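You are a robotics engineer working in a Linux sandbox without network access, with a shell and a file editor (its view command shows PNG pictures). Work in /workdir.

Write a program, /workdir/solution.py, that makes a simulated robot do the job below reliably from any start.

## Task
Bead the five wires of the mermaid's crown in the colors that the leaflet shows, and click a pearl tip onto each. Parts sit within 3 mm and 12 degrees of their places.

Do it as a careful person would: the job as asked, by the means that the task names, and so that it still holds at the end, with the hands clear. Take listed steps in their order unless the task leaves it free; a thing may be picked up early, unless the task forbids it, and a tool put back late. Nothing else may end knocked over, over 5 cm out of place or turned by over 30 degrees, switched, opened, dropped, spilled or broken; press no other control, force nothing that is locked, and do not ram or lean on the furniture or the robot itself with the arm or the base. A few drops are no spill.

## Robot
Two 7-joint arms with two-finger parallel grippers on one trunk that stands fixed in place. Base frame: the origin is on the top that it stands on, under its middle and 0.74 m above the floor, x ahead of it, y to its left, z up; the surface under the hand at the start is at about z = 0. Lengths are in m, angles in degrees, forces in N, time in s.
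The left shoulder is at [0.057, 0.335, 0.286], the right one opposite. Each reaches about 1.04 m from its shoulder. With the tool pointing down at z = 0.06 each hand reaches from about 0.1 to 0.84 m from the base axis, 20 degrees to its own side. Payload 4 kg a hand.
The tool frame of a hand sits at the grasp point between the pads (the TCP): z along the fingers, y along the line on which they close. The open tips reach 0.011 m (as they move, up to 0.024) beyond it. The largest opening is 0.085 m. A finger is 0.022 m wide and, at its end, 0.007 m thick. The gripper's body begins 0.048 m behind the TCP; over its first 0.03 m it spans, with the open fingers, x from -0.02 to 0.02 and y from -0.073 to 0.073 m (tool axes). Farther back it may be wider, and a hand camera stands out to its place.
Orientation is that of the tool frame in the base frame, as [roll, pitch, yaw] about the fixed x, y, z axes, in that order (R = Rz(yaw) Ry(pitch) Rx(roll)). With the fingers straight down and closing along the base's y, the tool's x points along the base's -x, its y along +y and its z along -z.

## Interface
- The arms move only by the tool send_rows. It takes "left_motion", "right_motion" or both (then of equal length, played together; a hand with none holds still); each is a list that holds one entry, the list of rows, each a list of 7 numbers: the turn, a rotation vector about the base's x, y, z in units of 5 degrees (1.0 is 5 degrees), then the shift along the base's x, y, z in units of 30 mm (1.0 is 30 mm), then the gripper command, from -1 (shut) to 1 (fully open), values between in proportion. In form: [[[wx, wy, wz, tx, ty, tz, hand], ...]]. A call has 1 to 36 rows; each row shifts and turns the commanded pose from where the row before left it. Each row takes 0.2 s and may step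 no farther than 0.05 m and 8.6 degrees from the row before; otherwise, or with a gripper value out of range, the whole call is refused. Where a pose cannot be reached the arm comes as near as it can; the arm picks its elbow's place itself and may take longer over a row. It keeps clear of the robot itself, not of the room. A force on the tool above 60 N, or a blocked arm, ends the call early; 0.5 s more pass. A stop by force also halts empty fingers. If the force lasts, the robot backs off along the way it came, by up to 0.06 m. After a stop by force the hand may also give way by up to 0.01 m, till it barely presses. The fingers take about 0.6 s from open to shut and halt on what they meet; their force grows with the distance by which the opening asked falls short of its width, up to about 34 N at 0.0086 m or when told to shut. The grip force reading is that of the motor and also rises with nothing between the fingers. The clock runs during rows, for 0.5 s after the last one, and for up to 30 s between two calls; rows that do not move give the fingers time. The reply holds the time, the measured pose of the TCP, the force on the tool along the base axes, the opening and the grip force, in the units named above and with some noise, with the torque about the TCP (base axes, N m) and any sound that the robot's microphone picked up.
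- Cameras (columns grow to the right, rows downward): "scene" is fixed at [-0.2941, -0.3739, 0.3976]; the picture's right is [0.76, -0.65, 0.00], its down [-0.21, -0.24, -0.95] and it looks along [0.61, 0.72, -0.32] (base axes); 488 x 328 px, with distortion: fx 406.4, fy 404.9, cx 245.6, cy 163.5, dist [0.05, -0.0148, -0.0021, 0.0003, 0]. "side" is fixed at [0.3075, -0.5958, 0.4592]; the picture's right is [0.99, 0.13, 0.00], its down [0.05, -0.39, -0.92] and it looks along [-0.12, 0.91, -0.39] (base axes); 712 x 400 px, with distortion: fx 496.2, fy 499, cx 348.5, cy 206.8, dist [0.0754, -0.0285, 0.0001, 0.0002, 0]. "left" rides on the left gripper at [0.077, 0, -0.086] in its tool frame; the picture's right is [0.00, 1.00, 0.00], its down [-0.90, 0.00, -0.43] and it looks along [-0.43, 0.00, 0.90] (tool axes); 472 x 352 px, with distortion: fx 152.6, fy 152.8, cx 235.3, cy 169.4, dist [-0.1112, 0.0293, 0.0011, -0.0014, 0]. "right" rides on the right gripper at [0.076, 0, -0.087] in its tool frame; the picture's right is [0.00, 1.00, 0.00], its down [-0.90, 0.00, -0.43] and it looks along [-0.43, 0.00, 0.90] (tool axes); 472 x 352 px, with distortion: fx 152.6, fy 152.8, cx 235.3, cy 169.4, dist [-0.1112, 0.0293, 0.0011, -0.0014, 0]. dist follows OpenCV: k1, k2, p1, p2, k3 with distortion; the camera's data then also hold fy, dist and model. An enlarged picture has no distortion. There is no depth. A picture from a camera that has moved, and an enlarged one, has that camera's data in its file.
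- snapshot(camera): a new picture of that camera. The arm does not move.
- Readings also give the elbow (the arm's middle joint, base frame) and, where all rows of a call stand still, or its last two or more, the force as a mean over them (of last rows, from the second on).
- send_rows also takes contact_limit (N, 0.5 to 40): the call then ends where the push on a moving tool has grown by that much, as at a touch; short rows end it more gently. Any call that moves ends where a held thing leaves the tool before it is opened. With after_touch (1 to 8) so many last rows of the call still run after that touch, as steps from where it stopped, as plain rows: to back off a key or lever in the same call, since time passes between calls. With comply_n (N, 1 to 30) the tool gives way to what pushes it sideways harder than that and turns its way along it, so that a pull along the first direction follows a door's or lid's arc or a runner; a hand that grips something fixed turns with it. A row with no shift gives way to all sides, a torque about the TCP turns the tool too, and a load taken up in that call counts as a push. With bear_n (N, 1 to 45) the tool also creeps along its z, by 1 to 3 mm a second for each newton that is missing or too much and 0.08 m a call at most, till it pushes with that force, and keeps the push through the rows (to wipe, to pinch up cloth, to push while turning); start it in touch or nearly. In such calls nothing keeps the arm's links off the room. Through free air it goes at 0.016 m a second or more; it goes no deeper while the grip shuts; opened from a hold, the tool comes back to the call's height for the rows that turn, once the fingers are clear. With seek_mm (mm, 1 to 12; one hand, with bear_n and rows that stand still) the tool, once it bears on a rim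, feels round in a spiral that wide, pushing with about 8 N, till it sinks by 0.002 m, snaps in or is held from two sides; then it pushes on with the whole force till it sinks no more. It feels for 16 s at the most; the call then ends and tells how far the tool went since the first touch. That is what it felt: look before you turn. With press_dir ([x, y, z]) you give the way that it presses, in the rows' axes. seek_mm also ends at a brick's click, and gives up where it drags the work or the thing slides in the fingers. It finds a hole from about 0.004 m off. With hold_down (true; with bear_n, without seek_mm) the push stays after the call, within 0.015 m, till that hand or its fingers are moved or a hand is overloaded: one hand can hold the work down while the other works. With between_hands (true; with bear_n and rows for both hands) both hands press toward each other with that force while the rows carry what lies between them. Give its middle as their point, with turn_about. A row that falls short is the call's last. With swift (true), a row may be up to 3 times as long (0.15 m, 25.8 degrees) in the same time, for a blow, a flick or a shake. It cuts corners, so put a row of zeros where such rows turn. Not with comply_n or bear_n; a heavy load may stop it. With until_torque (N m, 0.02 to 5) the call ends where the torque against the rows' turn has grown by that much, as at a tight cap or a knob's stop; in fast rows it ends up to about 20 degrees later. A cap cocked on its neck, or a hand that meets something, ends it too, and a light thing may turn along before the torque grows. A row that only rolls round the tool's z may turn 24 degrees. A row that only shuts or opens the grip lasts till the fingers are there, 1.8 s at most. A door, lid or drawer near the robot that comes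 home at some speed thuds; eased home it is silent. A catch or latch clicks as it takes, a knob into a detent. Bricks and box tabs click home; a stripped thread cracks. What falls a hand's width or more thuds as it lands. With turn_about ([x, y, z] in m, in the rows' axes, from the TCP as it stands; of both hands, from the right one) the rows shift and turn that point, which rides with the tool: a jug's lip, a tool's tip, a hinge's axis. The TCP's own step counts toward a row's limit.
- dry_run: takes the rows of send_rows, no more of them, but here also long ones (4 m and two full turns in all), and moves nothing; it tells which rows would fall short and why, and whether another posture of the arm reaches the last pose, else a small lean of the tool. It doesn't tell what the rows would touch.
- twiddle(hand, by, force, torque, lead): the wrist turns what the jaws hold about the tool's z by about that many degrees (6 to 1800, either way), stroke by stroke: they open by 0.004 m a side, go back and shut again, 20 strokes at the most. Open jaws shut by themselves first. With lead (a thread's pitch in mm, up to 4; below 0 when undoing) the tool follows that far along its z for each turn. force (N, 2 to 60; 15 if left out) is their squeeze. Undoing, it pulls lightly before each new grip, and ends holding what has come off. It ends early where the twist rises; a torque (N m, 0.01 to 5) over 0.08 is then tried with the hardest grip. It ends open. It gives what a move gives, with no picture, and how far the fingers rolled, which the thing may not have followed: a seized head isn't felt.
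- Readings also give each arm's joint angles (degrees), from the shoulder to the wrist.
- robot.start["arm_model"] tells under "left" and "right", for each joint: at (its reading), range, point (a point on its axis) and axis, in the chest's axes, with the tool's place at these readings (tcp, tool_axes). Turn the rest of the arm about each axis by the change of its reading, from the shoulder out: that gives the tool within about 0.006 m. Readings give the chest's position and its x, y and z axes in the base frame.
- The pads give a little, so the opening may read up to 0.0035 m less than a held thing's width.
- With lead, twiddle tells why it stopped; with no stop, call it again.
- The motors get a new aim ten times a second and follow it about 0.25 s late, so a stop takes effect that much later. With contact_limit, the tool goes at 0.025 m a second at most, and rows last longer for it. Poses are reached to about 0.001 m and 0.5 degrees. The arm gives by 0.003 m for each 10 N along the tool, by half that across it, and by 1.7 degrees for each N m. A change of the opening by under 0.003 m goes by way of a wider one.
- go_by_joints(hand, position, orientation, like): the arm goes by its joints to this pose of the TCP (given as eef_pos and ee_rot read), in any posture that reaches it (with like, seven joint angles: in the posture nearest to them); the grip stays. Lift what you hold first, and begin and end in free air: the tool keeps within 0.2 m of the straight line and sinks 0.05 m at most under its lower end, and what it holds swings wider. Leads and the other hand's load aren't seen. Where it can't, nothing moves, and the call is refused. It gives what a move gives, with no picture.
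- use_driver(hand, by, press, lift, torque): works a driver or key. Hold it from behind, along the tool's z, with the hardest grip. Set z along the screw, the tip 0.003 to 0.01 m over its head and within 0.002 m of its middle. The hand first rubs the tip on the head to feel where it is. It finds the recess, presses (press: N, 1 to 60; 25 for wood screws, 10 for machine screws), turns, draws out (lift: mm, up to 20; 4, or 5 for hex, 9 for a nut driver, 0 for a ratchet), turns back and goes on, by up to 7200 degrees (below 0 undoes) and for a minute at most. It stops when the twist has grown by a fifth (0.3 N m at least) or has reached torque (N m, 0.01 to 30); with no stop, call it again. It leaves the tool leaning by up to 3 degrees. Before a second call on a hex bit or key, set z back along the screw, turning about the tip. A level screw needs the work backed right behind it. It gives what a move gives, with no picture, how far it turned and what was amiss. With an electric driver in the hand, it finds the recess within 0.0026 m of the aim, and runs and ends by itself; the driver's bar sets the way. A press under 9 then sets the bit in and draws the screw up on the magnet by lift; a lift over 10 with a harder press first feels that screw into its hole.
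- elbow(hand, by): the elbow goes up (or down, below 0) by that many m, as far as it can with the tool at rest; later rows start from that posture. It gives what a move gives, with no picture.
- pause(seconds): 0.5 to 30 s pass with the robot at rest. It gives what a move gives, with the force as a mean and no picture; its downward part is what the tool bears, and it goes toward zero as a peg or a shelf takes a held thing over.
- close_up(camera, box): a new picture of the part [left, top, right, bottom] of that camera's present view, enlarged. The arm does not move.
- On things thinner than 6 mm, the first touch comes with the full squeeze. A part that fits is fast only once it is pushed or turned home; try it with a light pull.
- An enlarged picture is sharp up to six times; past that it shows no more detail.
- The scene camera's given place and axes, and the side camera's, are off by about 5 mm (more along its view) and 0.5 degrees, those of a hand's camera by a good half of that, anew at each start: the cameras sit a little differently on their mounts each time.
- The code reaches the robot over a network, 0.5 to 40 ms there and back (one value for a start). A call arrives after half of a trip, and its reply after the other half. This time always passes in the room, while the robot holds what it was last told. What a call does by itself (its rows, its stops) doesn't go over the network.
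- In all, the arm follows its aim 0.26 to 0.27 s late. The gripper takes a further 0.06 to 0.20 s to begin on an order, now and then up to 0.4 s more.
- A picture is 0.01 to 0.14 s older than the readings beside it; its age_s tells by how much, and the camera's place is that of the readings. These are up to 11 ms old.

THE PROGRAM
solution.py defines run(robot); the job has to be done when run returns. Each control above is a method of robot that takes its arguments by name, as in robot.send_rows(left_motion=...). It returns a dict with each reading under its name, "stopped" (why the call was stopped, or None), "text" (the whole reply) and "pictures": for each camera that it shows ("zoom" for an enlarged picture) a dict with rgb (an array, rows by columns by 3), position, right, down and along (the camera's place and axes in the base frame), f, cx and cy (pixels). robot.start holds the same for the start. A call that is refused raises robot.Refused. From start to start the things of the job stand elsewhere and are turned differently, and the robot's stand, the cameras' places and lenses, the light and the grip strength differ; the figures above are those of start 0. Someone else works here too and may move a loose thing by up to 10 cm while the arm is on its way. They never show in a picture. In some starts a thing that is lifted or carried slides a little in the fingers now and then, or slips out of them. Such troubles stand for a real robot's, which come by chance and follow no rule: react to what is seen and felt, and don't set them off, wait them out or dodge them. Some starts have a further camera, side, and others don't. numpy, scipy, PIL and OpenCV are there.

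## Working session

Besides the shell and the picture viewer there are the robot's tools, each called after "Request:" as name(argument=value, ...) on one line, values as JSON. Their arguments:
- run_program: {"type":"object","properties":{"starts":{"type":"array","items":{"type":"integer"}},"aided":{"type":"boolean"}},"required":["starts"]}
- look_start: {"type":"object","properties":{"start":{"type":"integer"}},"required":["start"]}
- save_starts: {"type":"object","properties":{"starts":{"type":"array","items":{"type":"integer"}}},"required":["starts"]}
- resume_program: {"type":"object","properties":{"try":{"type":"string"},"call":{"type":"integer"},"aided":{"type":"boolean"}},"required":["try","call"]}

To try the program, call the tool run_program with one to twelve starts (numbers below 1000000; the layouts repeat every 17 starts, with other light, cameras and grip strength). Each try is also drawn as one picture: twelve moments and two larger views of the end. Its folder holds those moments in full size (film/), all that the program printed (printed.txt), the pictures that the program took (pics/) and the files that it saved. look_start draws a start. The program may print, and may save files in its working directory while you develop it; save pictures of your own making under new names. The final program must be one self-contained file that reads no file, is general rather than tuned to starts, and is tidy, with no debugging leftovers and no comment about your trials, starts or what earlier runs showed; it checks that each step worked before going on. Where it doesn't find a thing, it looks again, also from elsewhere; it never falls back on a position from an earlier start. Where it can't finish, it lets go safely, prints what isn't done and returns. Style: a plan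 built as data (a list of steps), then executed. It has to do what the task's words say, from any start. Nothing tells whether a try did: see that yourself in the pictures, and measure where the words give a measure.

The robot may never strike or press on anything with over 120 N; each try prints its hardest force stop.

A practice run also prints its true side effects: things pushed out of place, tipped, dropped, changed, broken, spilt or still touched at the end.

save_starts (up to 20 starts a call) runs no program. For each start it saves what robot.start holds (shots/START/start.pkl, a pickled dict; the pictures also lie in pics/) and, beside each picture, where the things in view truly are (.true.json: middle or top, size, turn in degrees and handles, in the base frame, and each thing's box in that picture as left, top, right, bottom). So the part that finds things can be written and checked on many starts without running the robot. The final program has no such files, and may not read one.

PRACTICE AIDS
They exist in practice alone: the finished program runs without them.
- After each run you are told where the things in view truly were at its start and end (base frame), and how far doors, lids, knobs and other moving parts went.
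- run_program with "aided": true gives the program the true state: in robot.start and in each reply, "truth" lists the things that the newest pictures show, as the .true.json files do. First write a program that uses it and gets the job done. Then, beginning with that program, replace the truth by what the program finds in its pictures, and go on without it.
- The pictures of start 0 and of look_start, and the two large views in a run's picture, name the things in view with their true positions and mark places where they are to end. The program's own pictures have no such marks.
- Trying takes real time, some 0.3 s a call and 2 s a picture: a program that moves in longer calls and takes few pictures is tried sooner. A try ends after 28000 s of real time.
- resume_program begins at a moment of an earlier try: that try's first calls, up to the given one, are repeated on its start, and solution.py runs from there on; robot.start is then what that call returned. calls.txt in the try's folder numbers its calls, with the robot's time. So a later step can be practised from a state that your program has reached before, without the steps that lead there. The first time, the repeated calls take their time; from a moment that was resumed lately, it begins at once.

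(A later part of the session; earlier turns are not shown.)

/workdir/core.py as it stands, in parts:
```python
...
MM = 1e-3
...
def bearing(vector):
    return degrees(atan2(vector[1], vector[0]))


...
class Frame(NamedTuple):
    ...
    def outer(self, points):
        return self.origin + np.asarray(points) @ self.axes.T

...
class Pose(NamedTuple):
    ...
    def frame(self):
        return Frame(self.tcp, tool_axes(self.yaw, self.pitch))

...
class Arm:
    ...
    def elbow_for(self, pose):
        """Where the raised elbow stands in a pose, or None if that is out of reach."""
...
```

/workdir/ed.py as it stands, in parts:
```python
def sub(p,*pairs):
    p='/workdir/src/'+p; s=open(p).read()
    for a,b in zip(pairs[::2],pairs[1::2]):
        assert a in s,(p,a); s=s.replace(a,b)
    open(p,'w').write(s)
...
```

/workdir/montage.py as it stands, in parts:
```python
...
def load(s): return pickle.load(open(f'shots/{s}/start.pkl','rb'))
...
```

```bash
cd /workdir && cat src/e_arm.py src/f_room.py
```

```text
# ---------------------------------------------------------------- the arms

UPPER_ARM, FOREARM, WRIST, SHOULDER_HEIGHT = 0.4208, 0.3143, 0.31, 0.286
WRIST_RANGE, GREATEST_TWIST, GREATEST_BEND = (0.258, 0.722), 135, 112
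FULL_OPENING, FINGER_END, PAD_HALF = 0.085, 24 * MM, 11 * MM


class Trouble(Exception):
    """A step cannot be done."""


class Mishap(Exception):
    """Something did not go as planned, but the step can be tried again."""


@lru_cache
def hand_balls(width):
    """Balls (x, y, z, radius) in the tool's frame that cover the hand at an opening."""
    half = width / 2 / MM
    finger = [(x, half + radius, z, radius)
              for z, radius, xs in ((20.5, 3.5, (-8, 0, 8)), (14, 4.5, (-7, 0, 7)),
                                    (6, 6.5, (-5, 5)), (-4, 9, (-3, 3))) for x in xs]
    finger += [(0, half + 11, -15, 14), (0, half / 2 + 30, -32, 20), (0, half / 4 + 42, -56, 26),
               (0, 15, -68, 25), (58, 28, -150, 32)]
    body = [(x, 0, z, radius) for x, z, radius in ((-41, -96, 22), (-41, -114, 22), (50, -105, 26),
                                                   (80, -100, 30))]
    body += [(0, 0, z, 48) for z in range(-120, -300, -40)] + [(0, 0, -WRIST / MM, 58)]
    return np.array(finger + [(x, -y, z, radius) for x, y, z, radius in finger] + body) * MM


class Arm:
    """One arm with its gripper and its camera."""

    def __init__(self, robot, side):
        self.robot, self.side = robot, side
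        self.shoulder = np.append(robot.start["arm_model"][side]["point"][0][:2], SHOULDER_HEIGHT)
        self.note(robot.start)
        self.lens = View(robot.start["pictures"][side])
        self.mount = self.tool.relative(self.lens.camera)
        self.white = white_of(self.lens)
        self.width = FULL_OPENING
        self.held = None
        self.crown = None

    def note(self, reply):
        """Take over the readings of a reply."""
        def reading(name):
            return np.array(reply[f"{self.side}_{name}"], float)

        axes = Rotation.from_euler("xyz", reading("ee_rot"), degrees=True).as_matrix()
        yaw = bearing(axes[:, 1]) + 90
        pitch = np.degrees(np.arctan2(axes[:, 2] @ heading(yaw), -axes[2, 2]))
        self.tool = Frame(reading("eef_pos"), axes)
        self.pose = Pose(*self.tool.origin, yaw, pitch)
        self.opening, self.elbow = float(reading("opening")), reading("elbow")
        self.stopped, self.report = reply.get("stopped"), reply.get("text", "")

    # ---- what the arm can do

    def wrist(self, pose):
        return pose.tcp - WRIST * tool_axes(pose.yaw, pose.pitch)[:, 2]

    def polar(self, pose):
        """The wrist's distance and bearing from the base, and the tool's yaw from that bearing."""
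        wrist = self.wrist(pose) - self.shoulder
        return hypot(*wrist[:2]), bearing(wrist), wrap(pose.yaw - bearing(wrist))

    def elbow_for(self, pose):
        """Where the raised elbow stands in a pose, or None if that is out of reach."""
        wrist = self.wrist(pose) - self.shoulder
        far = np.linalg.norm(wrist)
        if not WRIST_RANGE[0] < far < WRIST_RANGE[1]:
            return None
        rise = np.arcsin(wrist[2] / far) + np.arccos(
            (UPPER_ARM ** 2 + far ** 2 - FOREARM ** 2) / (2 * UPPER_ARM * far))
        elbow = UPPER_ARM * (np.cos(rise) * heading(bearing(wrist)) + np.sin(rise) * UP)
        straightness = (wrist - elbow) @ pose.frame.axes[:, 2] / FOREARM
        return self.shoulder + elbow if straightness > cos(radians(GREATEST_BEND)) else None

    def strain(self, pose):
        """A cost for working with a twisted wrist or near the ends of the arm's reach."""
        wrist = (self.wrist(pose) - self.shoulder).tolist()
        far, swing = hypot(*wrist), bearing(wrist)
        twist = wrap(pose.yaw - swing)
        spare = min(far - WRIST_RANGE[0], WRIST_RANGE[1] - far)
        if spare < 0 or abs(twist) > GREATEST_TWIST or abs(swing) > 125:
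            return np.inf
        return (twist / 150) ** 2 + max(0.0, 1 - spare / 0.025)

    def balls(self, pose, width, elbow):
        """Balls (x, y, z, radius) that cover the hand and the forearm."""
        hand = hand_balls(round(width, 3))
        forearm = np.linspace([*self.wrist(pose), 0.05], [*elbow, 0.08], 5)[1:]
        return np.vstack([np.column_stack([pose.frame.outer(hand[:, :3]), hand[:, 3]]), forearm])

    def arc(self, start, goal):
        """Poses from start to goal that swing the wrist round the base."""
        ends = np.array([(*self.polar(pose), pose.pitch, pose.z) for pose in (start, goal)])
        count = 2 + int(np.max(abs(ends[1] - ends[0]) / [0.015, 2, 8, 4, 0.03]))
        poses = []
        for far, swing, twist, pitch, z in np.linspace(*ends, count):
            wrist = self.shoulder + far * heading(swing)
            poses.append(Pose.placing([0, 0, -WRIST], wrist, swing + twist, pitch)._replace(z=z))
        return poses

    def can_follow(self, poses):
        """Ask the robot whether its joints and its own body allow these poses in turn."""
        picked = [poses[round(i)] for i in np.linspace(0, len(poses) - 1, min(len(poses), 30))]
        return "fall short" not in self.robot.dry_run(**self.motion(self.rows(picked)))["text"]

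    # ---- moving

    def motion(self, rows):
        return {f"{self.side}_motion": [rows]}

    def rows(self, poses):
        frames = [self.tool] + [pose.frame for pose in poses]
        return [[*map(float, Rotation.from_matrix(b.axes @ a.axes.T).as_rotvec(degrees=True) / 5),
                 *map(float, (b.origin - a.origin) / 0.03), float(2 * self.width / FULL_OPENING - 1)]
                for a, b in zip(frames, frames[1:])]

    @staticmethod
    def paced(leg, pace):
        """Poses one row apart along a leg, with a gentle start and end."""
        leg = np.array(leg)
        leg[:, 3] = np.unwrap(leg[:, 3], period=360)
        steps = np.diff(leg, axis=0)
        length = np.cumsum(np.append(0, np.maximum(np.linalg.norm(steps[:, :3], axis=1) / pace,
                                                   np.linalg.norm(steps[:, 3:], axis=1) / 7.5)))
        if length[-1] < 0.01:
            return []
        shares = np.r_[0.4, np.ones(int(length[-1] + 0.2)), 0.4] if length[-1] > 0.5 else np.ones(1)
        marks = np.cumsum(shares) / shares.sum() * length[-1]
        return [Pose(*values) for values in zip(*(np.interp(marks, length, c) for c in leg.T))]

    def send(self, rows, **options):
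        """Play rows; False if they were stopped."""
        for first in range(0, len(rows), 36):
            self.note(self.robot.send_rows(**self.motion(rows[first:first + 36]), **options))
            if self.stopped:
                break
        if self.held and (self.opening < 6 * MM or "left the" in (self.stopped or "")):
            raise Mishap(f"the {self.held.kind.name} has left the fingers")
        return not self.stopped

    def follow(self, legs, pace):
        """Go along the legs and come to rest."""
        poses = [pose for leg in legs for pose in self.paced(leg, pace)]
        if not self.send(self.rows(poses + [legs[-1][-1]] * 3)):
            raise Mishap(f"the {self.side} arm was stopped: {self.stopped}")

    def move(self, goal):
        self.follow([[self.pose, goal]], 0.02)

    def settle(self, goal):
        """Take out what is left of the way to a nearby pose."""
        for tolerance in (0.7 * MM, 1.2 * MM):
            if apart(self.pose, goal) > tolerance or self.pose.remoteness(goal) > 4 * MM:
                self.move(goal)

    def feel_towards(self, goal, limit, pace=2.5 * MM):
        """Go straight to the goal unless the force grows by the limit; True at such a touch."""
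        count = int(np.linalg.norm(goal.tcp - self.pose.tcp) / pace) + 1
        poses = [self.pose.shifted(share * (goal.tcp - self.pose.tcp))
                 for share in np.arange(1, count + 1) / count]
        return not self.send(self.rows(poses), contact_limit=limit)

    def set_width(self, width):
        self.width = width
        self.send([[0.0] * 6 + [float(2 * width / FULL_OPENING - 1)]] * 3)

    def raise_elbow(self):
        """Bring the elbow back over the line from shoulder to wrist if it has drifted aside."""
        wanted = self.elbow_for(self.pose)
        if wanted is not None and np.linalg.norm(wanted - self.elbow) > 0.09:
            self.note(self.robot.elbow(hand=self.side, by=float(max(wanted[2] - self.elbow[2], 0.02))))

    # ---- looking

    def look(self, point, zoom=6.0):
        """An enlarged picture round a point."""
        camera = self.tool.carry(self.mount)
        size = np.array(self.lens.rgb.shape[1::-1])
        half = size / zoom / 2
        middle = np.clip(self.lens.project(point, camera), half, size - half)
        box = [int(round(value)) for value in (*(middle - half), *(middle + half))]
        return View(self.robot.close_up(camera=self.side, box=box)["pictures"]["zoom"], camera)

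    def look_wide(self):
        picture = self.robot.snapshot(camera=self.side)["pictures"][self.side]
        return View(picture, self.tool.carry(self.mount))


# ---------------------------------------------------------------- obstacles and routes
# Most obstacles are upright posts, given as (x, y, radius, bottom, top).

TRUNK = ([(0, 0, 0.055, 0, 0.095), (0, 0, 0.03, 0, 0.22), (-0.05, 0, 0.05, 0, 0.9)]
         + [(x, 0, 0.032, 0, 0.113) for x in (-0.08, -0.04, 0.025, 0.048)])
TABLE_CELL = 0.01
TABLE = lattice(np.arange(0.03, 0.7, TABLE_CELL), span(0.8, TABLE_CELL), [PART_LEVEL])
CLUTTER_HEIGHT, MAT_HEIGHT = 0.06, 5 * MM


class Obstacles:
    """What stands in the way at one moment."""

    def __init__(self, posts, leaflet, wall):
        self.posts, self.leaflet, self.wall = np.array(posts, np.float32).T, leaflet, wall

    def gaps(self, points):
        """How far each point is from the nearest obstacle."""
        x, y, radius, bottom, top = self.posts
        places = points.astype(np.float32)[..., None]
        level = np.sqrt((places[..., 0, :] - x) ** 2 + (places[..., 1, :] - y) ** 2) - radius
        upright = np.maximum(bottom - places[..., 2, :], places[..., 2, :] - top)
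        gaps = np.where((level > 0) & (upright > 0), np.sqrt(level ** 2 + upright ** 2),
                        np.maximum(level, upright)).min(-1)
        if self.wall:
            gaps = np.minimum(gaps, -self.wall.inner(points)[..., 1])
        if self.leaflet:
            right, _, before = np.moveaxis(self.leaflet.inner(points), -1, 0)
            over = points[..., 2] - PAGE_HEIGHT * sin(radians(PAGE_SLOPE))
            behind = (points - self.leaflet.origin) @ np.cross(UP, self.leaflet.axes[:, 0])
            own = np.maximum.reduce([abs(right) - PAGE_HALF, before, over])
            next_in_line = np.maximum.reduce([1.8 * PAGE_HALF - right, before - 0.02, over])
            gaps = np.minimum.reduce([gaps, own, next_in_line, 0.2 - behind])
        return gaps

    def clearance(self, arm, pose, width, held=None):
        """The least gap that an arm leaves in a pose; below zero if it cannot take it."""
        elbow = arm.elbow_for(pose)
        if elbow is None:
            return -1.0
        balls = arm.balls(pose, width, elbow)
        if held:
            balls = np.vstack([balls, [*pose.frame.outer(held.middle), 10 * MM]])
        bulk = balls[balls[:, 3] > 12 * MM]
        return min(np.min(self.gaps(balls[:, :3]) - balls[:, 3]),
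                   np.min(bulk[:, 2] - bulk[:, 3]) - MAT_HEIGHT)

    def tightness(self, move):
        """A cost for how little room a move leaves on the way down from its hover."""
        gaps = []
        for rise in (0, 7 * MM, 20 * MM, move.hover.z - move.pose.z):
            gaps.append(self.clearance(move.arm, move.pose.raised(rise), move.width))
            if gaps[-1] < 0:
                return np.inf
        above = self.clearance(move.arm, move.pose._replace(z=0.14), move.width)
        return 2 * max(0.0, 1 - min(gaps[1:]) / (7 * MM)) + np.clip(1 - above / 0.02, 0, 1)

    def open_to(self, eye, points, margin):
        """Whether the lines of sight from the eye to the points pass every obstacle by the margin."""
        steps = np.r_[np.arange(0, 0.13, 0.01), np.arange(0.13, 0.36, 0.03)]
        points = np.asarray(points)[..., None, :]
        steps = np.minimum(steps[:, None], np.linalg.norm(eye - points, axis=-1, keepdims=True))
        return self.gaps(points + steps * unit(eye - points)).min(-1) > margin

    def hops(self, arm, start, goal):
        """Ways (lists of legs) that go up, across and down again, the better ones first."""
        def gap(poses):
            return min(self.clearance(arm, pose, width, arm.held) for pose in poses)

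        width = max(arm.opening, arm.width)
        found, lowest = [], max(min(start.z, goal.z), 0.04)
        for height in lowest + np.r_[0:0.12:0.02, 0.12:0.32:0.04]:
            rise, sink = (pose._replace(z=max(pose.z, height)) for pose in (start, goal))
            arc = arm.arc(rise, sink)
            across = gap(arc[1:-1] or arc[-1:])
            upright = [low.raised(by) for low, high in ((start, rise), (goal, sink))
                       for by in np.arange(high.z - low.z, 0.005, -0.02)]
            if across > 0 and gap(upright or arc[-1:]) > 0:
                found.append((height - 20 * min(across, 14 * MM), [[start, rise], arc, [sink, goal]]))
                if across > 14 * MM:
                    break
        return [legs for _, legs in sorted(found, key=lambda entry: entry[0])]

    def routes(self, arm, goal):
        """Ways from where an arm stands to a goal: in one hop, or in two by a pose between them."""
        start = arm.pose
        yield from self.hops(arm, start, goal)[:2]
        swing = (arm.polar(start)[1] + arm.polar(goal)[1]) / 2
        stops = [pose.shifted(0.06 * heading(way)) for pose in (start, goal) for way in (0, 60, -60)]
        stops += [Pose(*arm.shoulder[:2] + far * heading(share * swing)[:2], z, share * swing, 0)
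                  for z, share, far in product((0.2, 0.32), (0.8, 0.4), (0.4, 0.52))]
        for stop in stops:
            if self.clearance(arm, stop, arm.width, arm.held) > 0.01 and arm.strain(stop) < np.inf:
                for out in self.hops(arm, start, stop)[:1]:
                    yield from (out + back for back in self.hops(arm, stop, goal)[:1])


class Room:
    """All that is known of the table and the things on it."""

    def __init__(self, arms):
        self.arms = arms
        self.crown = self.leaflet = self.wall = None
        self.stacks = [[] for _ in WIRE_FEET]
        self.parts = []
        self.coloured, self.bare = np.zeros((2, len(TABLE)), bool)

    def stack_height(self, wire):
        return sum(kind.height for kind in self.stacks[wire])

    def crown_posts(self, bare_wire):
        x, y, z = self.crown.origin
        posts = [(x, y, STAND_RADIUS, 0, STAND_HEIGHT), (x, y, BAND_OUTSIDE, 0, z + BAND_TOP)]
        posts += [(*place[:2], 12 * MM, 0, 9 * MM) for place in self.crown.outer(BRACKETS)]
        for wire, (x, y, z) in enumerate(self.crown.outer(WIRE_FEET)):
            if wire != bare_wire:
                width = max([COLLAR_RADIUS] + [kind.radius for kind in self.stacks[wire]])
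                posts += [(x, y, width, 0, z + self.stack_height(wire)),
                          (x, y, 2 * MM, 0, z + WIRE_LENGTHS[wire])]
        return posts

    def obstacles(self, loose=True, but=None, bare_wire=None, other_than=None):
        """The obstacles: with or without loose things, less one part or wire, with an idle arm."""
        posts = TRUNK + (self.crown_posts(bare_wire) if self.crown else [])
        for arm in self.arms:
            posts += [(*arm.shoulder[:2], 0.051, 0, 0.25), (*arm.shoulder[:2], 0.07, 0.22, 0.4)]
            if other_than not in (None, arm):
                upper = np.linspace([*arm.shoulder, 0.06], [*arm.elbow, 0.06], 8)
                posts += [(x, y, r, z - r, z + r)
                          for x, y, z, r in np.vstack([upper, arm.balls(arm.pose, arm.opening, arm.elbow)])
                          if r > 6 * MM]
        if loose:
            posts += [(*part.middle[:2], part.kind.radius + 2 * MM, 0, part.kind.height + MAT_HEIGHT)
                      for part in self.parts if part is not but]
            posts += [(x, y, 0.75 * TABLE_CELL, 0, CLUTTER_HEIGHT) for x, y, _ in TABLE[self.coloured]]
            if self.bare.any():
                beyond = TABLE[self.bare & (TABLE[:, 0] > 0.15), 1].min() - 1.0
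                posts.append((self.crown.origin[0], beyond, 1.02, 0, CLUTTER_HEIGHT))
        return Obstacles(posts, self.leaflet, self.wall)

    def take_in(self, view, white):
        """Bring the parts, the clutter and the bare places up to date from a picture from above."""
        fixed, eye = self.obstacles(loose=False), view.camera.origin

        def in_sight(point):
            return point[0] > TABLE[0, 0] - TABLE_CELL and fixed.open_to(eye, point, MM)

        seen = spot_parts(view, white, in_sight)
        kept = [part for part in self.parts
                if not (view.shows(view.project(part.middle), 25) and fixed.open_to(eye, part.middle, 6 * MM))]
        self.parts = []
        for part in sorted(kept + seen, key=lambda part: -part.score):
            if all(apart(part.middle, other.middle) > 11 * MM for other in self.parts):
                self.parts.append(part)
        cells = np.flatnonzero(view.shows(view.project(TABLE), 6))
        cells = cells[fixed.open_to(eye, TABLE[cells], 6 * MM)]
        self.coloured[cells], self.bare[cells] = surface_at(view, TABLE[cells], white)
        for part in self.parts:
            self.coloured &= np.linalg.norm((TABLE - part.middle)[:, :2], axis=1) > 16 * MM

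    def free_spots(self):
        """Places in the middle of a bare patch, well away from everything."""
        patches = self.bare.reshape(len(np.unique(TABLE[:, 0])), -1).astype(np.uint8)
        spots = TABLE[cv2.erode(patches, np.ones((3, 3)), borderValue=0).ravel() > 0] * [1, 1, 0]
        spots = spots[(np.round(spots[:, :2] / TABLE_CELL) % 2 == 0).all(1)]
        return spots[self.obstacles().gaps(spots) > 0.025]
```

```bash
cd /workdir && cat src/g_plan.py; cat dev.py dl.py truth.py ed.py
```

```text
# ---------------------------------------------------------------- choosing moves

YAWS, PITCH_RANGE = range(0, 360, 15), (-42, 62)
RELAY_COST, SWITCH_COST = 2.0, 0.4


class Move(NamedTuple):
    """An arm comes to the hover and goes down to the pose, with its fingers this wide apart."""
    cost: float
    arm: Arm
    pose: Pose
    hover: Pose
    width: float
    held: Part = None
    onto_wire: bool = False


def cheapest_first(moves, surcharge):
    """The possible moves by rising cost; a surcharge is worked out only when its turn comes."""
    queue = [(move.cost, index, False, move) for index, move in enumerate(moves) if move.cost < np.inf]
    heapify(queue)
    while queue:
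        cost, index, complete, move = heappop(queue)
        if complete:
            yield move._replace(cost=cost)
        elif (extra := surcharge(move)) < np.inf:
            heappush(queue, (cost + extra, index, True, move))


def lowest_corner(pitch):
    """The corner of the pads that hangs lowest at a pitch, in the tool's frame."""
    return np.array([-np.sign(pitch) * PAD_HALF, 0, FINGER_END])


def upward(pitch):
    """The room's upward direction in the tool's frame."""
    return tool_axes(0, pitch)[2]


def thickness(held):
    across = np.array([0.0, 1.0, 0.0])
    return held.extent(across) + held.extent(-across)


class Planner:
    """Lists the ways to look at, pick up and put down a part."""

    def __init__(self, room):
        self.room = room
        self.busy = None
        self.failed_grasps = []

    def effort(self, arm, pose, eagerness=0.5):
        way = eagerness * arm.pose.remoteness(pose) if arm is self.busy else SWITCH_COST + eagerness * 0.4
        return arm.strain(pose) + way

    def vantages(self, arm, point, earlier, obstacles):
        """Poses with a clear, close view of a point, from another side than the earlier views."""
        sight = np.array([-sin(radians(19)), 0, cos(radians(19))])
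        sides = [unit(view.camera.origin - point) for view in earlier]
        moves = []
        for far, yaw, pitch in product((0.18, 0.26), YAWS, range(-30, 46, 15)):
            pose = Pose.placing(arm.mount.origin + far * sight, point, yaw, pitch)
            if all(-pose.frame.axes @ sight @ side < cos(radians(32)) for side in sides):
                cost = self.effort(arm, pose, 3) + 10 * far + abs(pitch) / 90
                moves.append(Move(cost, arm, pose, pose, arm.width))

        def hindrance(move):
            eye = move.pose.frame.outer(arm.mount.origin)
            clear = (obstacles.clearance(arm, move.pose, arm.width) > 12 * MM
                     and obstacles.open_to(eye, point + 12 * MM * unit(eye - point), 5 * MM))
            return 0 if clear else np.inf

        return cheapest_first(moves, hindrance)

    def overlooks(self, point):
        """Poses high over a point of the table."""
        poses = [(Pose(point[0] - 0.02 + x, point[1] + y, 0.35, 0, 0), 12 * np.hypot(x, y))
                 for x, y in product((0, 0.04, 0.08, 0.12, -0.05), (0, -0.06, 0.06, -0.12))]
        moves = [Move(off + self.effort(arm, pose, 0) + abs(pose.y - arm.shoulder[1]), arm, pose, pose, FULL_OPENING)
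                 for arm in self.room.arms if arm.crown for pose, off in poses if pose.x > 0.17]
        obstacles = self.room.obstacles()
        return cheapest_first(moves, lambda move: 0 if obstacles.clearance(
            move.arm, move.pose, move.width) > 0.02 else np.inf)

    @staticmethod
    def grips(part):
        """(cost, yaw, pitch, how the part would lie in the tool's frame) for the ways to take it."""
        upright = part.tilt < 8
        turns = (0, 180, 90, 270) if part.tilt > 60 else (0, 180)
        yaws = YAWS if upright else bearing(part.axis) + np.array(turns)
        reach = part.extent(-UP) - (2 * MM if upright else 1.2 * MM)
        for pitch in range(-40, 41, 8) if upright else range(-40, 61, 5):
            corner, up = lowest_corner(pitch), upward(pitch)
            usual = -np.clip(0.35 * pitch, -8.5, 8.5) * MM
            for x in {usual, *span(6 * MM, 6 * MM if upright else 3 * MM)}:
                depth = (reach - (x - corner[0]) * up[0]) / -up[2]
                cost = abs(pitch) / 60 + abs(x - usual) / (8 * MM if upright else 40 * MM)
                for yaw in yaws if depth > 1.5 * MM else ():
                    axes = turn([0, 0, yaw]) if upright else part.frame.axes
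                    frame = Frame(np.array([x, 0, FINGER_END - depth]), tool_axes(yaw, pitch).T @ axes)
                    yield cost, yaw, pitch, Part(part.kind, frame)

    def grasps(self, part, wire):
        """Ways to pick up a part, reckoning with what each leaves to be done."""
        obstacles, onward, moves = self.room.obstacles(but=part), {}, []
        spots = self.resting_places(wire, part.middle)
        for cost, yaw, pitch, held in self.grips(part):
            pose = Pose.placing(held.middle, part.middle, yaw, pitch)
            hover, width = pose.raised(0.03), thickness(held)
            cost += 1.5 * sum(failed.remoteness(pose) < 0.05 for failed in self.failed_grasps)
            for arm in self.room.arms:
                effort = cost + self.effort(arm, pose)
                moves += [Move(effort + extra, arm, pose, hover, width + spare, held)
                          for spare, extra in ((10 * MM, 0), (5 * MM, 1))]

        def surcharge(move):
            tightness = obstacles.tightness(move)
            if tightness == np.inf:
                return tightness
            key = (move.arm.side, *np.round(move.held.middle, 4), *np.round(move.held.axis, 2))
            if key not in onward:
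                outlets = self.outlets(move.arm, move.held, wire, move.pose, obstacles, spots)
                onward[key] = next((outlet.cost for outlet in outlets), np.inf)
            return tightness + onward[key]

        return cheapest_first(moves, surcharge)

    def outlets(self, arm, held, wire, start, obstacles, spots):
        """Ways to let go of a held part: on its wire, or on the table for a better grip."""
        dear = []
        threadings = cheapest_first(self.threadings(arm, held, wire, start), obstacles.tightness)
        for move in threadings:
            if move.cost > RELAY_COST:
                dear = [move]
                break
            yield move
        set_downs = cheapest_first(self.set_downs(arm, held, start, spots), obstacles.tightness)
        yield from merge(chain(dear, threadings), set_downs, key=lambda move: move.cost)

    def threadings(self, arm, held, wire, start):
        axis = held.axis * (np.sign(held.axis @ upward(10)) if held.kind.two_ended else 1)
        pitch = np.degrees(np.arctan2(axis[0], -axis[2]))
        if abs(axis[1]) > sin(radians(12)) or not PITCH_RANGE[0] - 6 < pitch < PITCH_RANGE[1]:
            return []
        mouth = held.middle - axis * held.kind.height / 2
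        foot = arm.crown.outer(WIRE_FEET[wire])
        levels = [(self.room.stack_height(wire), 0)]
        if held.kind is not PEARL_TIP:
            levels += [(levels[0][0] + 4 * MM, 0.5), (WIRE_LENGTHS[wire] - 7 * MM, 1.2)]
        moves, width = [], thickness(held) + 7 * MM
        for yaw in YAWS:
            pose = Pose.placing(mouth, foot, yaw, pitch)
            hover = pose.raised(WIRE_LENGTHS[wire] + 9 * MM)
            cost = arm.strain(pose.raised(levels[0][0])) + start.remoteness(hover) + (pitch / 30) ** 2
            moves += [Move(cost + extra, arm, pose.raised(level), hover, width, held, True)
                      for level, extra in levels]
        return moves

    @staticmethod
    def landings(held):
        """(cost, pitch, height of its middle, stands) for standing a held part up or laying it down."""
        standing, lying = [], []
        for pitch in range(PITCH_RANGE[0], PITCH_RANGE[1] + 1, 2):
            up = upward(pitch)
            tilt = held.carried_by(Frame(np.zeros(3), tool_axes(0, pitch))).tilt
            height = max(held.extent(-up), (held.middle - lowest_corner(pitch)) @ up)
            drop = height - held.extent(-up)
            if drop < 6 * MM and tilt < 22:
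                standing.append((tilt / 15 + drop / (4 * MM), pitch, height, True))
            elif drop < 6 * MM and abs(tilt - 90) < 10:
                lying.append((3 + abs(tilt - 90) / 15 + drop / (4 * MM) + abs(pitch) / 90, pitch, height, False))
        return [min(found) for found in (standing, lying) if found]

    def resting_places(self, wire, near):
        """(cost, place) for a choice of free spots from which an upright hand can serve a wire."""
        def effort(spot, arm):
            places = (spot + 0.025 * UP, arm.crown.outer(WIRE_FEET[wire]) + 0.03 * UP)
            return sum(arm.strain(Pose(*place, bearing(place - arm.shoulder), 0)) for place in places)

        rated = [(2 * apart(spot, near) + 2 * apart(spot, self.room.crown.origin)
                  + min(effort(spot, arm) for arm in self.room.arms), spot) for spot in self.room.free_spots()]
        chosen = []
        for cost, spot in sorted(rated, key=lambda entry: entry[0]):
            if len(chosen) < 20 and all(apart(spot, other) > 0.045 for _, other in chosen):
                chosen.append((cost, spot))
        return chosen

    def set_downs(self, arm, held, start, spots):
        moves, width = [], thickness(held) + 10 * MM
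        for (extra, pitch, height, stands), (cost, spot), yaw in product(self.landings(held), spots, YAWS[::2]):
            pose = Pose.placing(held.middle, spot + height * UP, yaw, pitch)
            cost += RELAY_COST + extra + arm.strain(pose) + start.remoteness(pose)
            if not stands:
                again = Pose(*pose.tcp, bearing(pose.frame.axes @ held.axis), -15)
                cost += 2 * min(other.strain(again) for other in self.room.arms)
            moves.append(Move(cost, arm, pose, pose.raised(0.03), width, held))
        return moves


# ---- development harness
import pickle as _pk, time as _tm, traceback as _tb, sys as _sys
_out=None
def log(*a):
    print(*[np.round(x,4) if isinstance(x,(np.ndarray,float,tuple)) else x for x in a],file=_out or _sys.stdout,flush=True)
class _Proxy:
    def __init__(s,robot):
        s._r=robot; s.start=robot.start; s.Refused=robot.Refused; s._f=open('calls.pkl','wb'); _pk.dump(('start',{},dict(robot.start)),s._f); s.n=0; s.t=0
    def __getattr__(s,name):
        def call(**k):
            r=getattr(s._r,name)(**k); _pk.dump((name,k,dict(r)),s._f); s._f.flush(); s.n+=1; s.t=r.get('time_s',s.t)
            return r
        return call
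def _wrap(fn):
    def run(robot):
        global _out,ROBOT
        _out=open('out.txt','w'); ROBOT=_Proxy(robot); t=_tm.time()
        try: fn(ROBOT)
        except Exception: _tb.print_exc(file=_out); print('CRASH',_tb.format_exc()[-300:])
        import resource
        log('END calls',ROBOT.n,'sim',ROBOT.t,'wall',_tm.time()-t,'cpu',_tm.process_time(),'MB',resource.getrusage(0).ru_maxrss//1024)
    return run
import pickle
from core import *
np.set_printoptions(precision=4,suppress=True,linewidth=170)
def calls(p):
    f=open(p+'/calls.pkl','rb'); L=[]
    try:
        while 1: L.append(pickle.load(f))
    except Exception: return L
class Rb: pass
def views(p,mounts={}):
    C=calls(p); rb=Rb(); rb.start=C[0][2]; A={s:Arm(rb,s) for s in('left','right')}; out=[]
    for s,m in mounts.items(): A[s].mount=A[s].mount.nudged(m)
    for i,(n,k,r) in enumerate(C[1:],1):
        if 'left_eef_pos' in r and n!='dry_run':
            for a in A.values(): a.note(r)
        if n in('close_up','snapshot'):
            a=A[k['camera']]; pic=r['pictures']['zoom' if n=='close_up' else a.side]
            v=View(pic,a.tool.carry(a.mount)); v.side=a.side; v.call=i; v.zoom=v.focal[0]/a.lens.focal[0]; v.pose=a.pose; v.tool=a.tool; v.opening=a.opening; out.append(v)
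    return out,A,C
def bgr(v,k=1): return cv2.resize(np.ascontiguousarray(v.rgb[...,::-1]),None,fx=k,fy=k,interpolation=cv2.INTER_CUBIC if k>=1 else cv2.INTER_AREA)
def dots(im,uv,k=1,col=(0,0,255),r=1):
    for u in uv: cv2.circle(im,tuple(np.round((u+.5)*k-.5).astype(int)),r,col,-1)
    return im
def sheet(ims,cols,path='v/a.png'):
    h=max(i.shape[0] for i in ims); w=max(i.shape[1] for i in ims); W=np.zeros((h*((len(ims)+cols-1)//cols),w*cols,3),np.uint8)
    for n,i in enumerate(ims): W[n//cols*h:n//cols*h+i.shape[0],n%cols*w:n%cols*w+i.shape[1]]=i
    cv2.imwrite(path,W)
import json,numpy as np
def truth(s):
    T={}
    for c in ('scene','side','left','right'):
        for t in json.load(open(f'/workdir/shots/{s%17}/pics/000_{c}.true.json'))['things']:
            T[tuple(t['centre'])]=t
    return list(T.values())
def sub(p,*pairs):
    p='/workdir/src/'+p; s=open(p).read()
    for a,b in zip(pairs[::2],pairs[1::2]):
        assert a in s,(p,a); s=s.replace(a,b)
    open(p,'w').write(s)
def between(p,a,b,new):
    p='/workdir/src/'+p; s=open(p).read(); i=s.index(a); j=s.index(b,i) if b else len(s); open(p,'w').write(s[:i]+new+s[j:])
```

```bash
cd /workdir && cat src/h_job.py; ls runs
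```

```text
# ---------------------------------------------------------------- doing the job

LOOKOUTS = [Pose(0.3, y, 0.4, 0, 0) for y in (0.08, 0.28, -0.12)]
CROWN_VIEWS = [(0, 0, 0.15), (-80, 15, 0.13), (-80, -10, 0.09), (0, -20, 0.09), (0, 30, 0.09),
               (80, 0, 0.09), (80, 20, 0.15)]
TILES = [(x, y, 0) for y, xs in ((0.19, (0.17, -0.02, -0.21)), (-0.19, (0.17, -0.02, -0.21))) for x in xs]
ATTEMPTS = 10


class Step(NamedTuple):
    action: str
    wire: int = None
    kind: Kind = None

    def __str__(self):
        where = "" if self.wire is None else f" on wire {self.wire + 1}"
        return self.action.replace("_", " ") + (f" the {self.kind.name}" if self.kind else "") + where


class Job:
    """The steps of the job.  One arm works at a time while the other waits high up."""

    def __init__(self, robot):
        self.arms = self.left, self.right = Arm(robot, "left"), Arm(robot, "right")
        self.room = Room(self.arms)
        self.planner = Planner(self.room)
        self.pattern, self.doubts = [], []

    # ---- getting about

    def travel(self, arm, goal):
        """Go to a pose by a clear route, with the other arm parked; False if there is none."""
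        if self.planner.busy not in (None, arm):
            self.park(self.planner.busy)
        for legs in islice(self.room.obstacles(other_than=arm).routes(arm, goal), 4):
            if arm.can_follow([pose for leg in legs for pose in leg]):
                self.planner.busy = arm
                arm.follow(legs, 0.03 if arm.held else 0.045)
                arm.raise_elbow()
                return True
        return False

    def take_first(self, moves, purpose):
        """Go to the hover of the first move that can be reached, and return that move."""
        for move in islice(moves, 12):
            if not move.arm.held:
                move.arm.width = move.width
            if self.travel(move.arm, move.hover):
                return move
        raise Mishap(f"there is no clear way to {purpose}")

    def park(self, arm):
        self.planner.busy = None
        for y in (0.26, 0.2) if arm is self.left else (-0.33, -0.27):
            if self.travel(arm, Pose(0.4, y, 0.66, 0, 45)):
                self.planner.busy = None
                return
        self.planner.busy = arm
        raise Trouble(f"the {arm.side} arm finds no way back")

    # ---- finding things

    def raise_arms(self):
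        """Both hands go up and towards the middle before they turn, as walls may be near."""
        for arm, swing in ((self.right, 0), (self.left, -12)):
            lifted = arm.pose._replace(z=max(arm.pose.z, 0.4))
            inward = Pose(*arm.shoulder[:2] + 0.34 * heading(swing)[:2], 0.4, swing + arm.polar(lifted)[2], 0)
            arm.follow([[arm.pose, lifted], arm.arc(lifted, inward)], 0.045)
        self.park(self.right)

    def view_crown(self, arm, near):
        """Measure the crown from several sides, which also sets the arm's camera right."""
        middle = np.array([near[0], near[1], 0.05])
        between_pads = np.array([0, 0, 17 * MM])
        sight, views = unit(between_pads - arm.mount.origin), []
        for twist, pitch, far in CROWN_VIEWS:
            pose = Pose.placing(between_pads + far * sight, middle, bearing(middle - arm.shoulder) + twist, pitch)
            if arm.strain(pose) < np.inf and self.travel(arm, pose):
                views.append(arm.look(middle, (0.13 + far) / 0.06))
        found = measure_crown(views, middle) if len(views) > 2 else None
        if not found or found.score < 0.6:
            return None
        arm.crown, arm.mount = found.frame, arm.mount.nudged(found.mount_change)
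        return found

    def view_leaflet(self, near, aside=0.0):
        """Find the leaflet and the wall; returns a view of the leaflet, or None."""
        if not self.travel(self.left, Pose(near[0] + 0.05, near[1] - 0.03 + aside, 0.38, 0, 25)):
            return None
        wide = self.left.look_wide()
        self.room.wall = find_wall(wide, near) or self.room.wall
        found = find_leaflet(wide, near)
        close = self.left.look(found.frame.outer([0, PANEL[1], 0]), 2.0)
        found = refine_leaflet([wide, close], found.frame)
        if found.score < 0.4:
            return None
        self.room.leaflet = found.frame
        return close

    def find_crown(self):
        views = []
        for lookout in LOOKOUTS:
            if self.travel(self.left, lookout):
                views.append(self.left.look_wide())
                near = spot_crown(views)
                if near is None:
                    continue
                self.room.wall = find_wall(views[-1], near)
                self.room.leaflet = find_leaflet(views[-1], near).frame
                if self.view_crown(self.left, near):
                    self.room.crown = self.left.crown
                    return
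        raise Trouble("the crown is not to be seen")

    def read_leaflet(self):
        for aside in (0.0, -0.05, 0.05):
            view = self.view_leaflet(self.room.crown.origin, aside)
            if view:
                leaflet = self.room.leaflet
                views = [self.left.look(panel_points(leaflet, panel, 0.01).mean((0, 1)), 4.0) if aside else view
                         for panel in BEAD_PANELS]
                self.pattern = read_pattern([new_beads(view, leaflet, panel)
                                             for view, panel in zip(views, BEAD_PANELS)])
                if self.pattern:
                    return
        raise Trouble("the leaflet cannot be read")

    def survey(self, point):
        """Look down on the table round a point and note what lies there."""
        arm = self.take_first(self.planner.overlooks(point), "look over the table").arm
        for aside in (-0.1, 0.1):
            self.room.take_in(arm.look(np.array([point[0], point[1] + aside, 0]), 4.5), arm.white)

    def survey_table(self):
        for tile in TILES:
            if tile[1] < 0 and not self.right.crown:
                if not any(self.view_crown(self.right, self.room.crown.origin) for _ in range(2)):
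                    raise Trouble("the right hand's camera does not see the crown")
            self.survey(self.room.crown.origin + tile)

    def seek(self, kind):
        """The likeliest part of a kind; the table is searched again if none is known."""
        def trust(part):
            doubts = sum(apart(part.middle, place) < 0.012 for place in self.doubts)
            arm = self.planner.busy
            return part.score - 0.2 * doubts - (0.4 * apart(part.middle, arm.shoulder) if arm else 0.15) + 0.15

        shifts = [(0, 0, 0), (0.08, 0.09, 0), (-0.07, -0.09, 0)]
        places = (self.room.crown.origin + shift + tile for shift in shifts for tile in TILES)
        while True:
            known = [part for part in self.room.parts if part.kind is kind
                     and sum(apart(part.middle, place) < 0.012 for place in self.doubts) < 4]
            if known:
                return max(known, key=trust)
            place = next(places, None)
            if place is None:
                raise Trouble(f"no {kind.name} is to be found")
            with suppress(Mishap):
                self.survey(place)

    def look_closely(self, arm, point, earlier, obstacles):
        self.take_first(self.planner.vantages(arm, point, earlier, obstacles), "look closely")
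        return arm.look(point)

    def inspect(self, arm, part):
        """Measure a loose part from two sides, or three if that leaves doubt."""
        obstacles, views = self.room.obstacles(but=part), []
        for enough in (np.inf, 0.62, 0.45):
            views.append(self.look_closely(arm, part.middle, views, obstacles))
            if len(views) > 1:
                found = measure_part(views, part)
                coloured = [kind_by_colour(view, found.middle, arm.white) is part.kind for view in views]
                if found.score > enough and any(coloured):
                    part.frame = found.frame
                    return
                if found.score < 0.3:
                    break
        raise Mishap(f"the {part.kind.name} is not where it was")

    # ---- handling parts

    def fetch(self, kind, wire):
        """Pick up a part of a kind; returns the arm that holds it."""
        part = self.seek(kind)
        self.last_place = part.middle
        self.doubts.append(part.middle)
        likely = next(self.planner.grasps(part, wire), None)
        self.inspect(likely.arm if likely else min(self.arms, key=lambda arm: abs(apart(arm.shoulder, part.middle) - 0.4)), part)
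        grasp = self.take_first(self.planner.grasps(part, wire), f"the {kind.name}")
        arm = grasp.arm
        self.planner.failed_grasps.append(grasp.pose)
        arm.settle(grasp.hover)
        if arm.feel_towards(grasp.pose, 4):
            arm.move(arm.pose.raised(MM))
            if arm.pose.z - grasp.pose.z > MAT_HEIGHT + 2 * MM:
                raise Mishap(f"the fingers met something on the way to the {kind.name}")
        middle = arm.tool.inner(part.middle) * [1, 0, 1]
        arm.set_width(0)
        if abs(arm.opening - thickness(grasp.held)) > 3 * MM:
            arm.set_width(max(grasp.width, arm.opening + 4 * MM))
            raise Mishap(f"the fingers did not close on the {kind.name}")
        self.room.parts.remove(part)
        arm.held = Part(kind, Frame(middle, grasp.held.frame.axes))
        arm.move(grasp.hover)
        self.doubts.pop()
        self.planner.failed_grasps.pop()
        return arm

    def check_hold(self, arm):
        found = measure_held(arm.look(arm.tool.outer(arm.held.middle)), arm.tool, arm.held)
        if found.score > 0.3:
            arm.held = found

    def bring(self, arm, wire):
        """Carry the held part over its wire, or over a free spot if it needs a better grip."""
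        obstacles, spots = self.room.obstacles(), self.planner.resting_places(wire, arm.pose)
        for _ in range(5):
            self.check_hold(arm)
            outlets = self.planner.outlets(arm, arm.held, wire, arm.pose, obstacles, spots)
            move = next(outlets, None)
            if move and arm.pose.remoteness(move.hover) < 0.014:
                arm.settle(move.hover)
                return move
            self.take_first(chain([move] if move else [], outlets), f"put down the {arm.held.kind.name}")
        raise Mishap(f"the {arm.held.kind.name} does not keep still in the fingers")

    def let_go(self, move):
        """Open the fingers and go back up; returns the part as it was left."""
        arm = move.arm
        part, arm.held = arm.held.carried_by(arm.tool), None
        arm.set_width(move.width)
        arm.move(arm.pose._replace(z=max(move.hover.z, arm.pose.z + 0.03)))
        return part

    def set_down(self, move):
        arm = move.arm
        arm.feel_towards(move.pose.raised(8 * MM), 3, 4 * MM)
        if not arm.stopped:
            arm.feel_towards(move.pose.raised(-2 * MM), 3, 1.2 * MM)
        part = self.let_go(move)
        self.room.parts.append(Part(part.kind, Frame(part.middle, np.eye(3) if part.tilt < 30 else part.frame.axes), 2.0))

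    def slide_on(self, move, wire):
        """Feed the held part onto its wire, trying a little to each side if it meets the end."""
        arm = move.arm
        entered = move.hover.z - 11.5 * MM
        along = heading(move.pose.yaw)
        for aside in (0 * along, 1.8 * MM * along, -1.8 * MM * along):
            arm.settle(move.hover.shifted(aside))
            arm.feel_towards(move.pose.shifted(aside), 5)
            if arm.pose.z < entered:
                return
            arm.move(move.hover.shifted(aside))
        raise Mishap(f"the {arm.held.kind.name} does not find wire {wire + 1}")

    def press_home(self, move):
        """Press a pearl tip on until it clicks or holds against a light pull."""
        arm = move.arm
        for force in (15, 22, 30):
            arm.feel_towards(arm.pose._replace(z=move.pose.z - 8 * MM), force, 1.2 * MM)
            if "snap" in arm.report or arm.pose.z < move.pose.z + 1.5 * MM:
                return
        arm.move(move.hover)
        raise Mishap("the pearl tip does not click")

    def sits_on(self, wire, kind, height):
        """Whether a part is seen on a wire with its underside at a height over the collar."""
        arm = self.planner.busy
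        middle = arm.crown.outer(WIRE_FEET[wire]) + (height + kind.height / 2) * UP
        shifts = lattice(span(MM, 0.5 * MM), span(MM, 0.5 * MM), span(2 * MM, 0.5 * MM))
        views = []
        while len(views) < 3:
            views.append(self.look_closely(arm, middle, views, self.room.obstacles(bare_wire=wire))
                         if views else arm.look(middle))
            found = settle_part(views[-1:], Part(kind, Frame(middle, np.eye(3))), shifts, [0.5 * MM] * 3 + [3, 3, 10])
            if found.score > 0.4 and kind_by_colour(views[-1], found.middle, arm.white) is kind:
                return True
        return False

    def recover(self):
        """After a mishap: get the fingers clear and see anew what lies where."""
        arm = self.planner.busy
        if arm and arm.held and arm.opening > 6 * MM:
            return
        if arm and arm.held:
            self.last_place, arm.held = arm.pose.tcp, None
        if arm:
            arm.move(arm.pose.raised(0.03))
        self.survey(self.last_place)

    def mount(self, wire, kind):
        for _ in range(ATTEMPTS):
            try:
                arm = next((arm for arm in self.arms if arm.held), None) or self.fetch(kind, wire)
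                move = self.bring(arm, wire)
                if not move.onto_wire:
                    self.set_down(move)
                    continue
                self.slide_on(move, wire)
                if kind is PEARL_TIP:
                    self.press_home(move)
                self.last_place = self.let_go(move).middle
                if not self.sits_on(wire, kind, self.room.stack_height(wire)):
                    raise Mishap(f"the {kind.name} is not on wire {wire + 1}")
                self.room.stacks[wire].append(kind)
                return
            except Mishap as mishap:
                print(f"Trying again: {mishap}.")
                with suppress(Mishap):
                    self.recover()
        raise Trouble("it went wrong too often")


def run(robot):
    job = Job(robot)
    for step in (job.raise_arms, job.find_crown, job.read_leaflet, job.survey_table):
        step()
    for wire, kind in job.pattern + [(wire, PEARL_TIP) for wire in range(5)]:
        job.mount(wire, kind)
    job.park(job.planner.busy)
002_start0
003_start0
004_start0
005_start0
006_start0
007_start0
007_start13
007_start7
007_start9
008_start0
009_start0
009_start1
009_start11
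009_start13
009_start14
009_start15
009_start3
009_start4
009_start5
009_start6
009_start7
009_start9
```

```bash
cd /workdir && cat > spy.py <<'EOF'

# ---- development logging
def _truths():
    return getattr(ROBOT,'_truth',{})
def _near_truth(p):
    best=None
    for t in _truths().values():
        d=np.array(t['centre'])-p
        if best is None or np.linalg.norm(d)<np.linalg.norm(best[1]): best=(t,d)
    return '' if best is None else f"truth {best[0].get('name')} err {np.round(-best[1]*1e3,1)}"
def _P(p): return '(%.3f %.3f %.3f y%.0f p%.0f)'%tuple(p)
def _spy(cls,name,before=None,after=None):
    f=getattr(cls,name) if cls else globals()[name]
    def g(*a,**k):
        if before: log(f'[{ROBOT.n} {ROBOT.t:.0f}s]',name,before(*a,**k))
        try: r=f(*a,**k)
        except Exception as e:
            if not getattr(e,'_seen',0): e._seen=1; log(f'[{ROBOT.n} {ROBOT.t:.0f}s] !!',name,repr(e))
            raise
        if after:
            s=after(r,*a,**k)
            if s: log(f'[{ROBOT.n} {ROBOT.t:.0f}s]   ',name,s)
        return r
    if cls: setattr(cls,name,g)
    else: globals()[name]=g
def _arm(a):
    w=a.elbow_for(a.pose); q=ROBOT.last.get(a.side+'_joint angles')
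    return f"{a.side[0]} {_P(a.pose)} elbow {-1 if w is None else np.linalg.norm(w-a.elbow)*1e3:.0f} q{[int(x) for x in q]}"
def _H(h): return f"{h.kind.name} at {np.round(h.middle*1e3,1)} ax {np.round(h.axis,2)} s{h.score:.2f}"
for _n in ('raise_arms','find_crown','read_leaflet','survey_table','recover'): _spy(Job,_n,lambda *a:'')
_spy(Job,'mount',lambda s,w,k:f'======== {k.name} wire {w}')
_spy(Job,'travel',None,lambda r,s,a,g:('' if r else 'NO ROUTE '+_P(g)+' from ')+_arm(a))
_spy(Job,'view_crown',None,lambda r,*a:'none' if not r else f'{np.round(r.frame.origin*1e3,1)} az {bearing(r.frame.axes[:,0]):.1f} s{r.score:.2f} mount {np.round(r.mount_change*[1e3,1e3,1e3,1,1,1],2)}')
_spy(Job,'survey',None,lambda r,s,p:str(sorted(x.kind.name[:2] for x in s.room.parts)))
_spy(None,'read_pattern',None,lambda r,*a:str(r and [(w,k.name[:2]) for w,k in r]))
_spy(None,'measure_part',None,lambda r,v,g:f'{len(v)} views {_H(r)} tilt {r.tilt:.0f} moved {np.round((r.middle-g.middle)*1e3,1)} {_near_truth(r.middle)}')
_spy(None,'measure_held',None,lambda r,v,t,h:f'{_H(r)} change {np.round((r.middle-h.middle)*1e3,1)} {_near_truth(t.outer(r.middle))}')
_spy(Job,'take_first',None,lambda r,s,m,p:'' if p.startswith('look') else f'{p}: cost {r.cost:.2f} {_P(r.pose)} w{r.width*1e3:.0f} wire={r.onto_wire}')
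_spy(Arm,'feel_towards',None,lambda r,a,g,l,*x:f"lim {l} touch {r} off {np.round((a.pose.tcp-g.tcp)*1e3,1)} F{ROBOT.last.get(a.side+'_wrist_force')} {'SNAP' if 'snap' in a.report else ''}")
_spy(Arm,'set_width',None,lambda r,a,w:f'{w*1e3:.1f} -> {a.opening*1e3:.1f}')
_spy(Job,'sits_on',None,lambda r,*a:str(r))
_spy(Job,'fetch'); _spy(Job,'bring'); _spy(Job,'slide_on'); _spy(Job,'press_home'); _spy(Job,'inspect')
_settle_part=settle_part
def settle_part(views,guess,shifts,leeway):
    r=_settle_part(views,guess,shifts,leeway)
    if leeway[0]==0.5*MM: log('        on wire',_H(r),'off',np.round((r.middle-guess.middle)*1e3,1),_near_truth(r.middle))
    return r
run=_wrap(run)
EOF
cat > dev.py <<'EOF'


# ---- development harness
import pickle as _pk, time as _tm, traceback as _tb, sys as _sys, re as _re
_out=None
def log(*a):
    print(*[np.round(x,4) if isinstance(x,(np.ndarray,float,tuple)) else x for x in a],file=_out or _sys.stdout,flush=True)
class _Proxy:
    def __init__(s,robot):
        s._r=robot; s.start=robot.start; s.Refused=robot.Refused; s._f=open('calls.pkl','wb'); _pk.dump(('start',{},dict(robot.start)),s._f); s.n=0; s.t=0; s.last=robot.start; s._truth={}
    def __getattr__(s,name):
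        def call(**k):
            r=getattr(s._r,name)(**k); _pk.dump((name,k,dict(r)),s._f); s._f.flush(); s.n+=1; s.t=r.get('time_s',s.t)
            if 'left_eef_pos' in r and name!='dry_run': s.last=r
            if r.get('truth') and name in('close_up','snapshot'):
                T=r['truth']
                T=T if isinstance(T,list) else T.get('things',[])
                s._truth={i:t for i,t in enumerate(T) if isinstance(t,dict) and 'centre' in t}
            if r.get('stopped') and 'as much as was asked' not in r['stopped']: log(f'[{s.n}] STOP',r['stopped'])
            for m in _re.findall(r'heard[^\n]*',r.get('text','')): log(f'[{s.n}]',m)
            if name=='elbow': log(f'[{s.n}] ELBOW',k,r['text'][:150].replace('\n',' '))
            if name=='dry_run' and 'fall short' in r['text']: log(f'[{s.n}] DRY',r['text'][:250].replace('\n',' '))
            return r
        return call
def _wrap(fn):
    def run(robot):
        global _out,ROBOT
        _out=open('out.txt','w'); ROBOT=_Proxy(robot); t=_tm.time()
        try: fn(ROBOT)
        except Exception: _tb.print_exc(file=_out); print('CRASH',_tb.format_exc()[-300:])
        import resource
        log('END calls',ROBOT.n,'sim',ROBOT.t,'wall',_tm.time()-t,'cpu',_tm.process_time(),'MB',resource.getrusage(0).ru_maxrss//1024)
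    return run
EOF
cat > mkdev.sh <<'EOF'
#!/bin/sh
cd /workdir && cat src/*.py > core.py && cat core.py dev.py spy.py > solution.py && python -c "import solution"
EOF
chmod +x mkdev.sh; python - <<'EOF'
from ed import *
sub('h_job.py','        self.pattern, self.doubts = [], []\n','        self.pattern, self.doubts, self.last_place = [], [], None\n')
EOF
./mkdev.sh; python -c "
import json;print(json.load(open('/workdir/shots/0/pics/000_left.true.json'))['things'][:2])"
```

```text
[{'name': 'purple bead', 'centre': [0.123, 0.171, 0.007], 'size': [0.015, 0.015, 0.014], 'yaw': -155.0, 'tilt': 0, 'foot_top_z': [0.0, 0.014]}, {'name': 'teal bead', 'centre': [0.179, 0.345, 0.008], 'size': [0.016, 0.016, 0.016], 'yaw': -61.0, 'tilt': 0, 'foot_top_z': [0.0, 0.016], 'box': [48, -32, 75, -4]}]
```

Request:
run_program(starts=[0], aided=true)

```text
start 0: the program ran to its end; ended at 665 s after 489 calls; force stops 0; side effects: none; picture: runs/010_start0/film.png
truly, at the start (base frame, m): purple bead middle [0.123, 0.171, 0.007], turned -155.0 degrees; teal bead middle [0.179, 0.345, 0.008], turned -61.0 degrees; yellow bead middle [0.385, 0.347, 0.01], turned -146.0 degrees; purple bead middle [0.223, -0.004, 0.012], turned -174.0 degrees; yellow bead middle [0.234, 0.24, 0.005], turned -87.0 degrees; teal bead middle [0.515, 0.497, 0.008], turned 123.0 degrees; yellow bead middle [0.3, 0.31, 0.005], turned 43.0 degrees; pink bead middle [0.192, -0.071, 0.006], turned 51.0 degrees; teal bead middle [0.398, -0.053, 0.013], turned 89.0 degrees; yellow bead middle [0.185, 0.129, 0.005], turned -8.0 degrees; purple bead middle [0.476, 0.448, 0.012], turned 124.0 degrees; purple bead middle [0.448, 0.43, 0.012], turned 74.0 degrees; pearl tip middle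 [0.482, 0.403, 0.009], turned -170.0 degrees; pearl tip middle [0.21, 0.173, 0.009], turned -125.0 degrees; pearl tip middle [0.355, 0.011, 0.014], turned 128.0 degrees; pearl tip middle [0.203, 0.071, 0.007], turned -74.0 degrees
truly, at the end (base frame, m): purple bead middle [0.323, 0.266, 0.047], turned -132.0 degrees; teal bead middle [0.293, 0.252, 0.048], turned -32.0 degrees; yellow bead middle [0.276, 0.223, 0.071], turned -116.0 degrees; purple bead middle [0.306, 0.168, 0.047], turned -147.0 degrees; yellow bead middle [0.292, 0.252, 0.061], turned -57.0 degrees; teal bead middle [0.276, 0.223, 0.058], turned 137.0 degrees; yellow bead middle [0.281, 0.19, 0.061], turned 42.0 degrees; pink bead middle [0.192, -0.071, 0.006], turned 51.0 degrees; teal bead middle [0.282, 0.191, 0.048], turned 103.0 degrees; yellow bead middle [0.277, 0.223, 0.045], turned -8.0 degrees; purple bead middle [0.293, 0.252, 0.073], turned 111.0 degrees; purple bead middle [0.357, 0.213, 0.042], turned -106.0 degrees; pearl tip middle [0.482, 0.403, 0.009], turned -170.0 degrees; pearl tip middle [0.21, 0.173, 0.009], turned -125.0 degrees; pearl tip middle [0.355, 0.011, 0.014], turned 128.0 degrees; pearl tip middle [0.203, 0.071, 0.007], turned -74.0 degrees
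Trying again: the purple bead is not on wire 2.
Trying again: the purple bead is not where it was.
CRASH ^^^^^^^
  File "solution.py", line 1535, in g
    try: r=f(*a,**k)
           ~^^^^^^^^
  File "solution.py", line 1350, in fetch
    part = self.seek(kind)
  File "solution.py", line 1323, in seek
    raise Trouble(f"no {kind.name} is to be found")
<run_path>.Trouble: no purple bead is to be found
```

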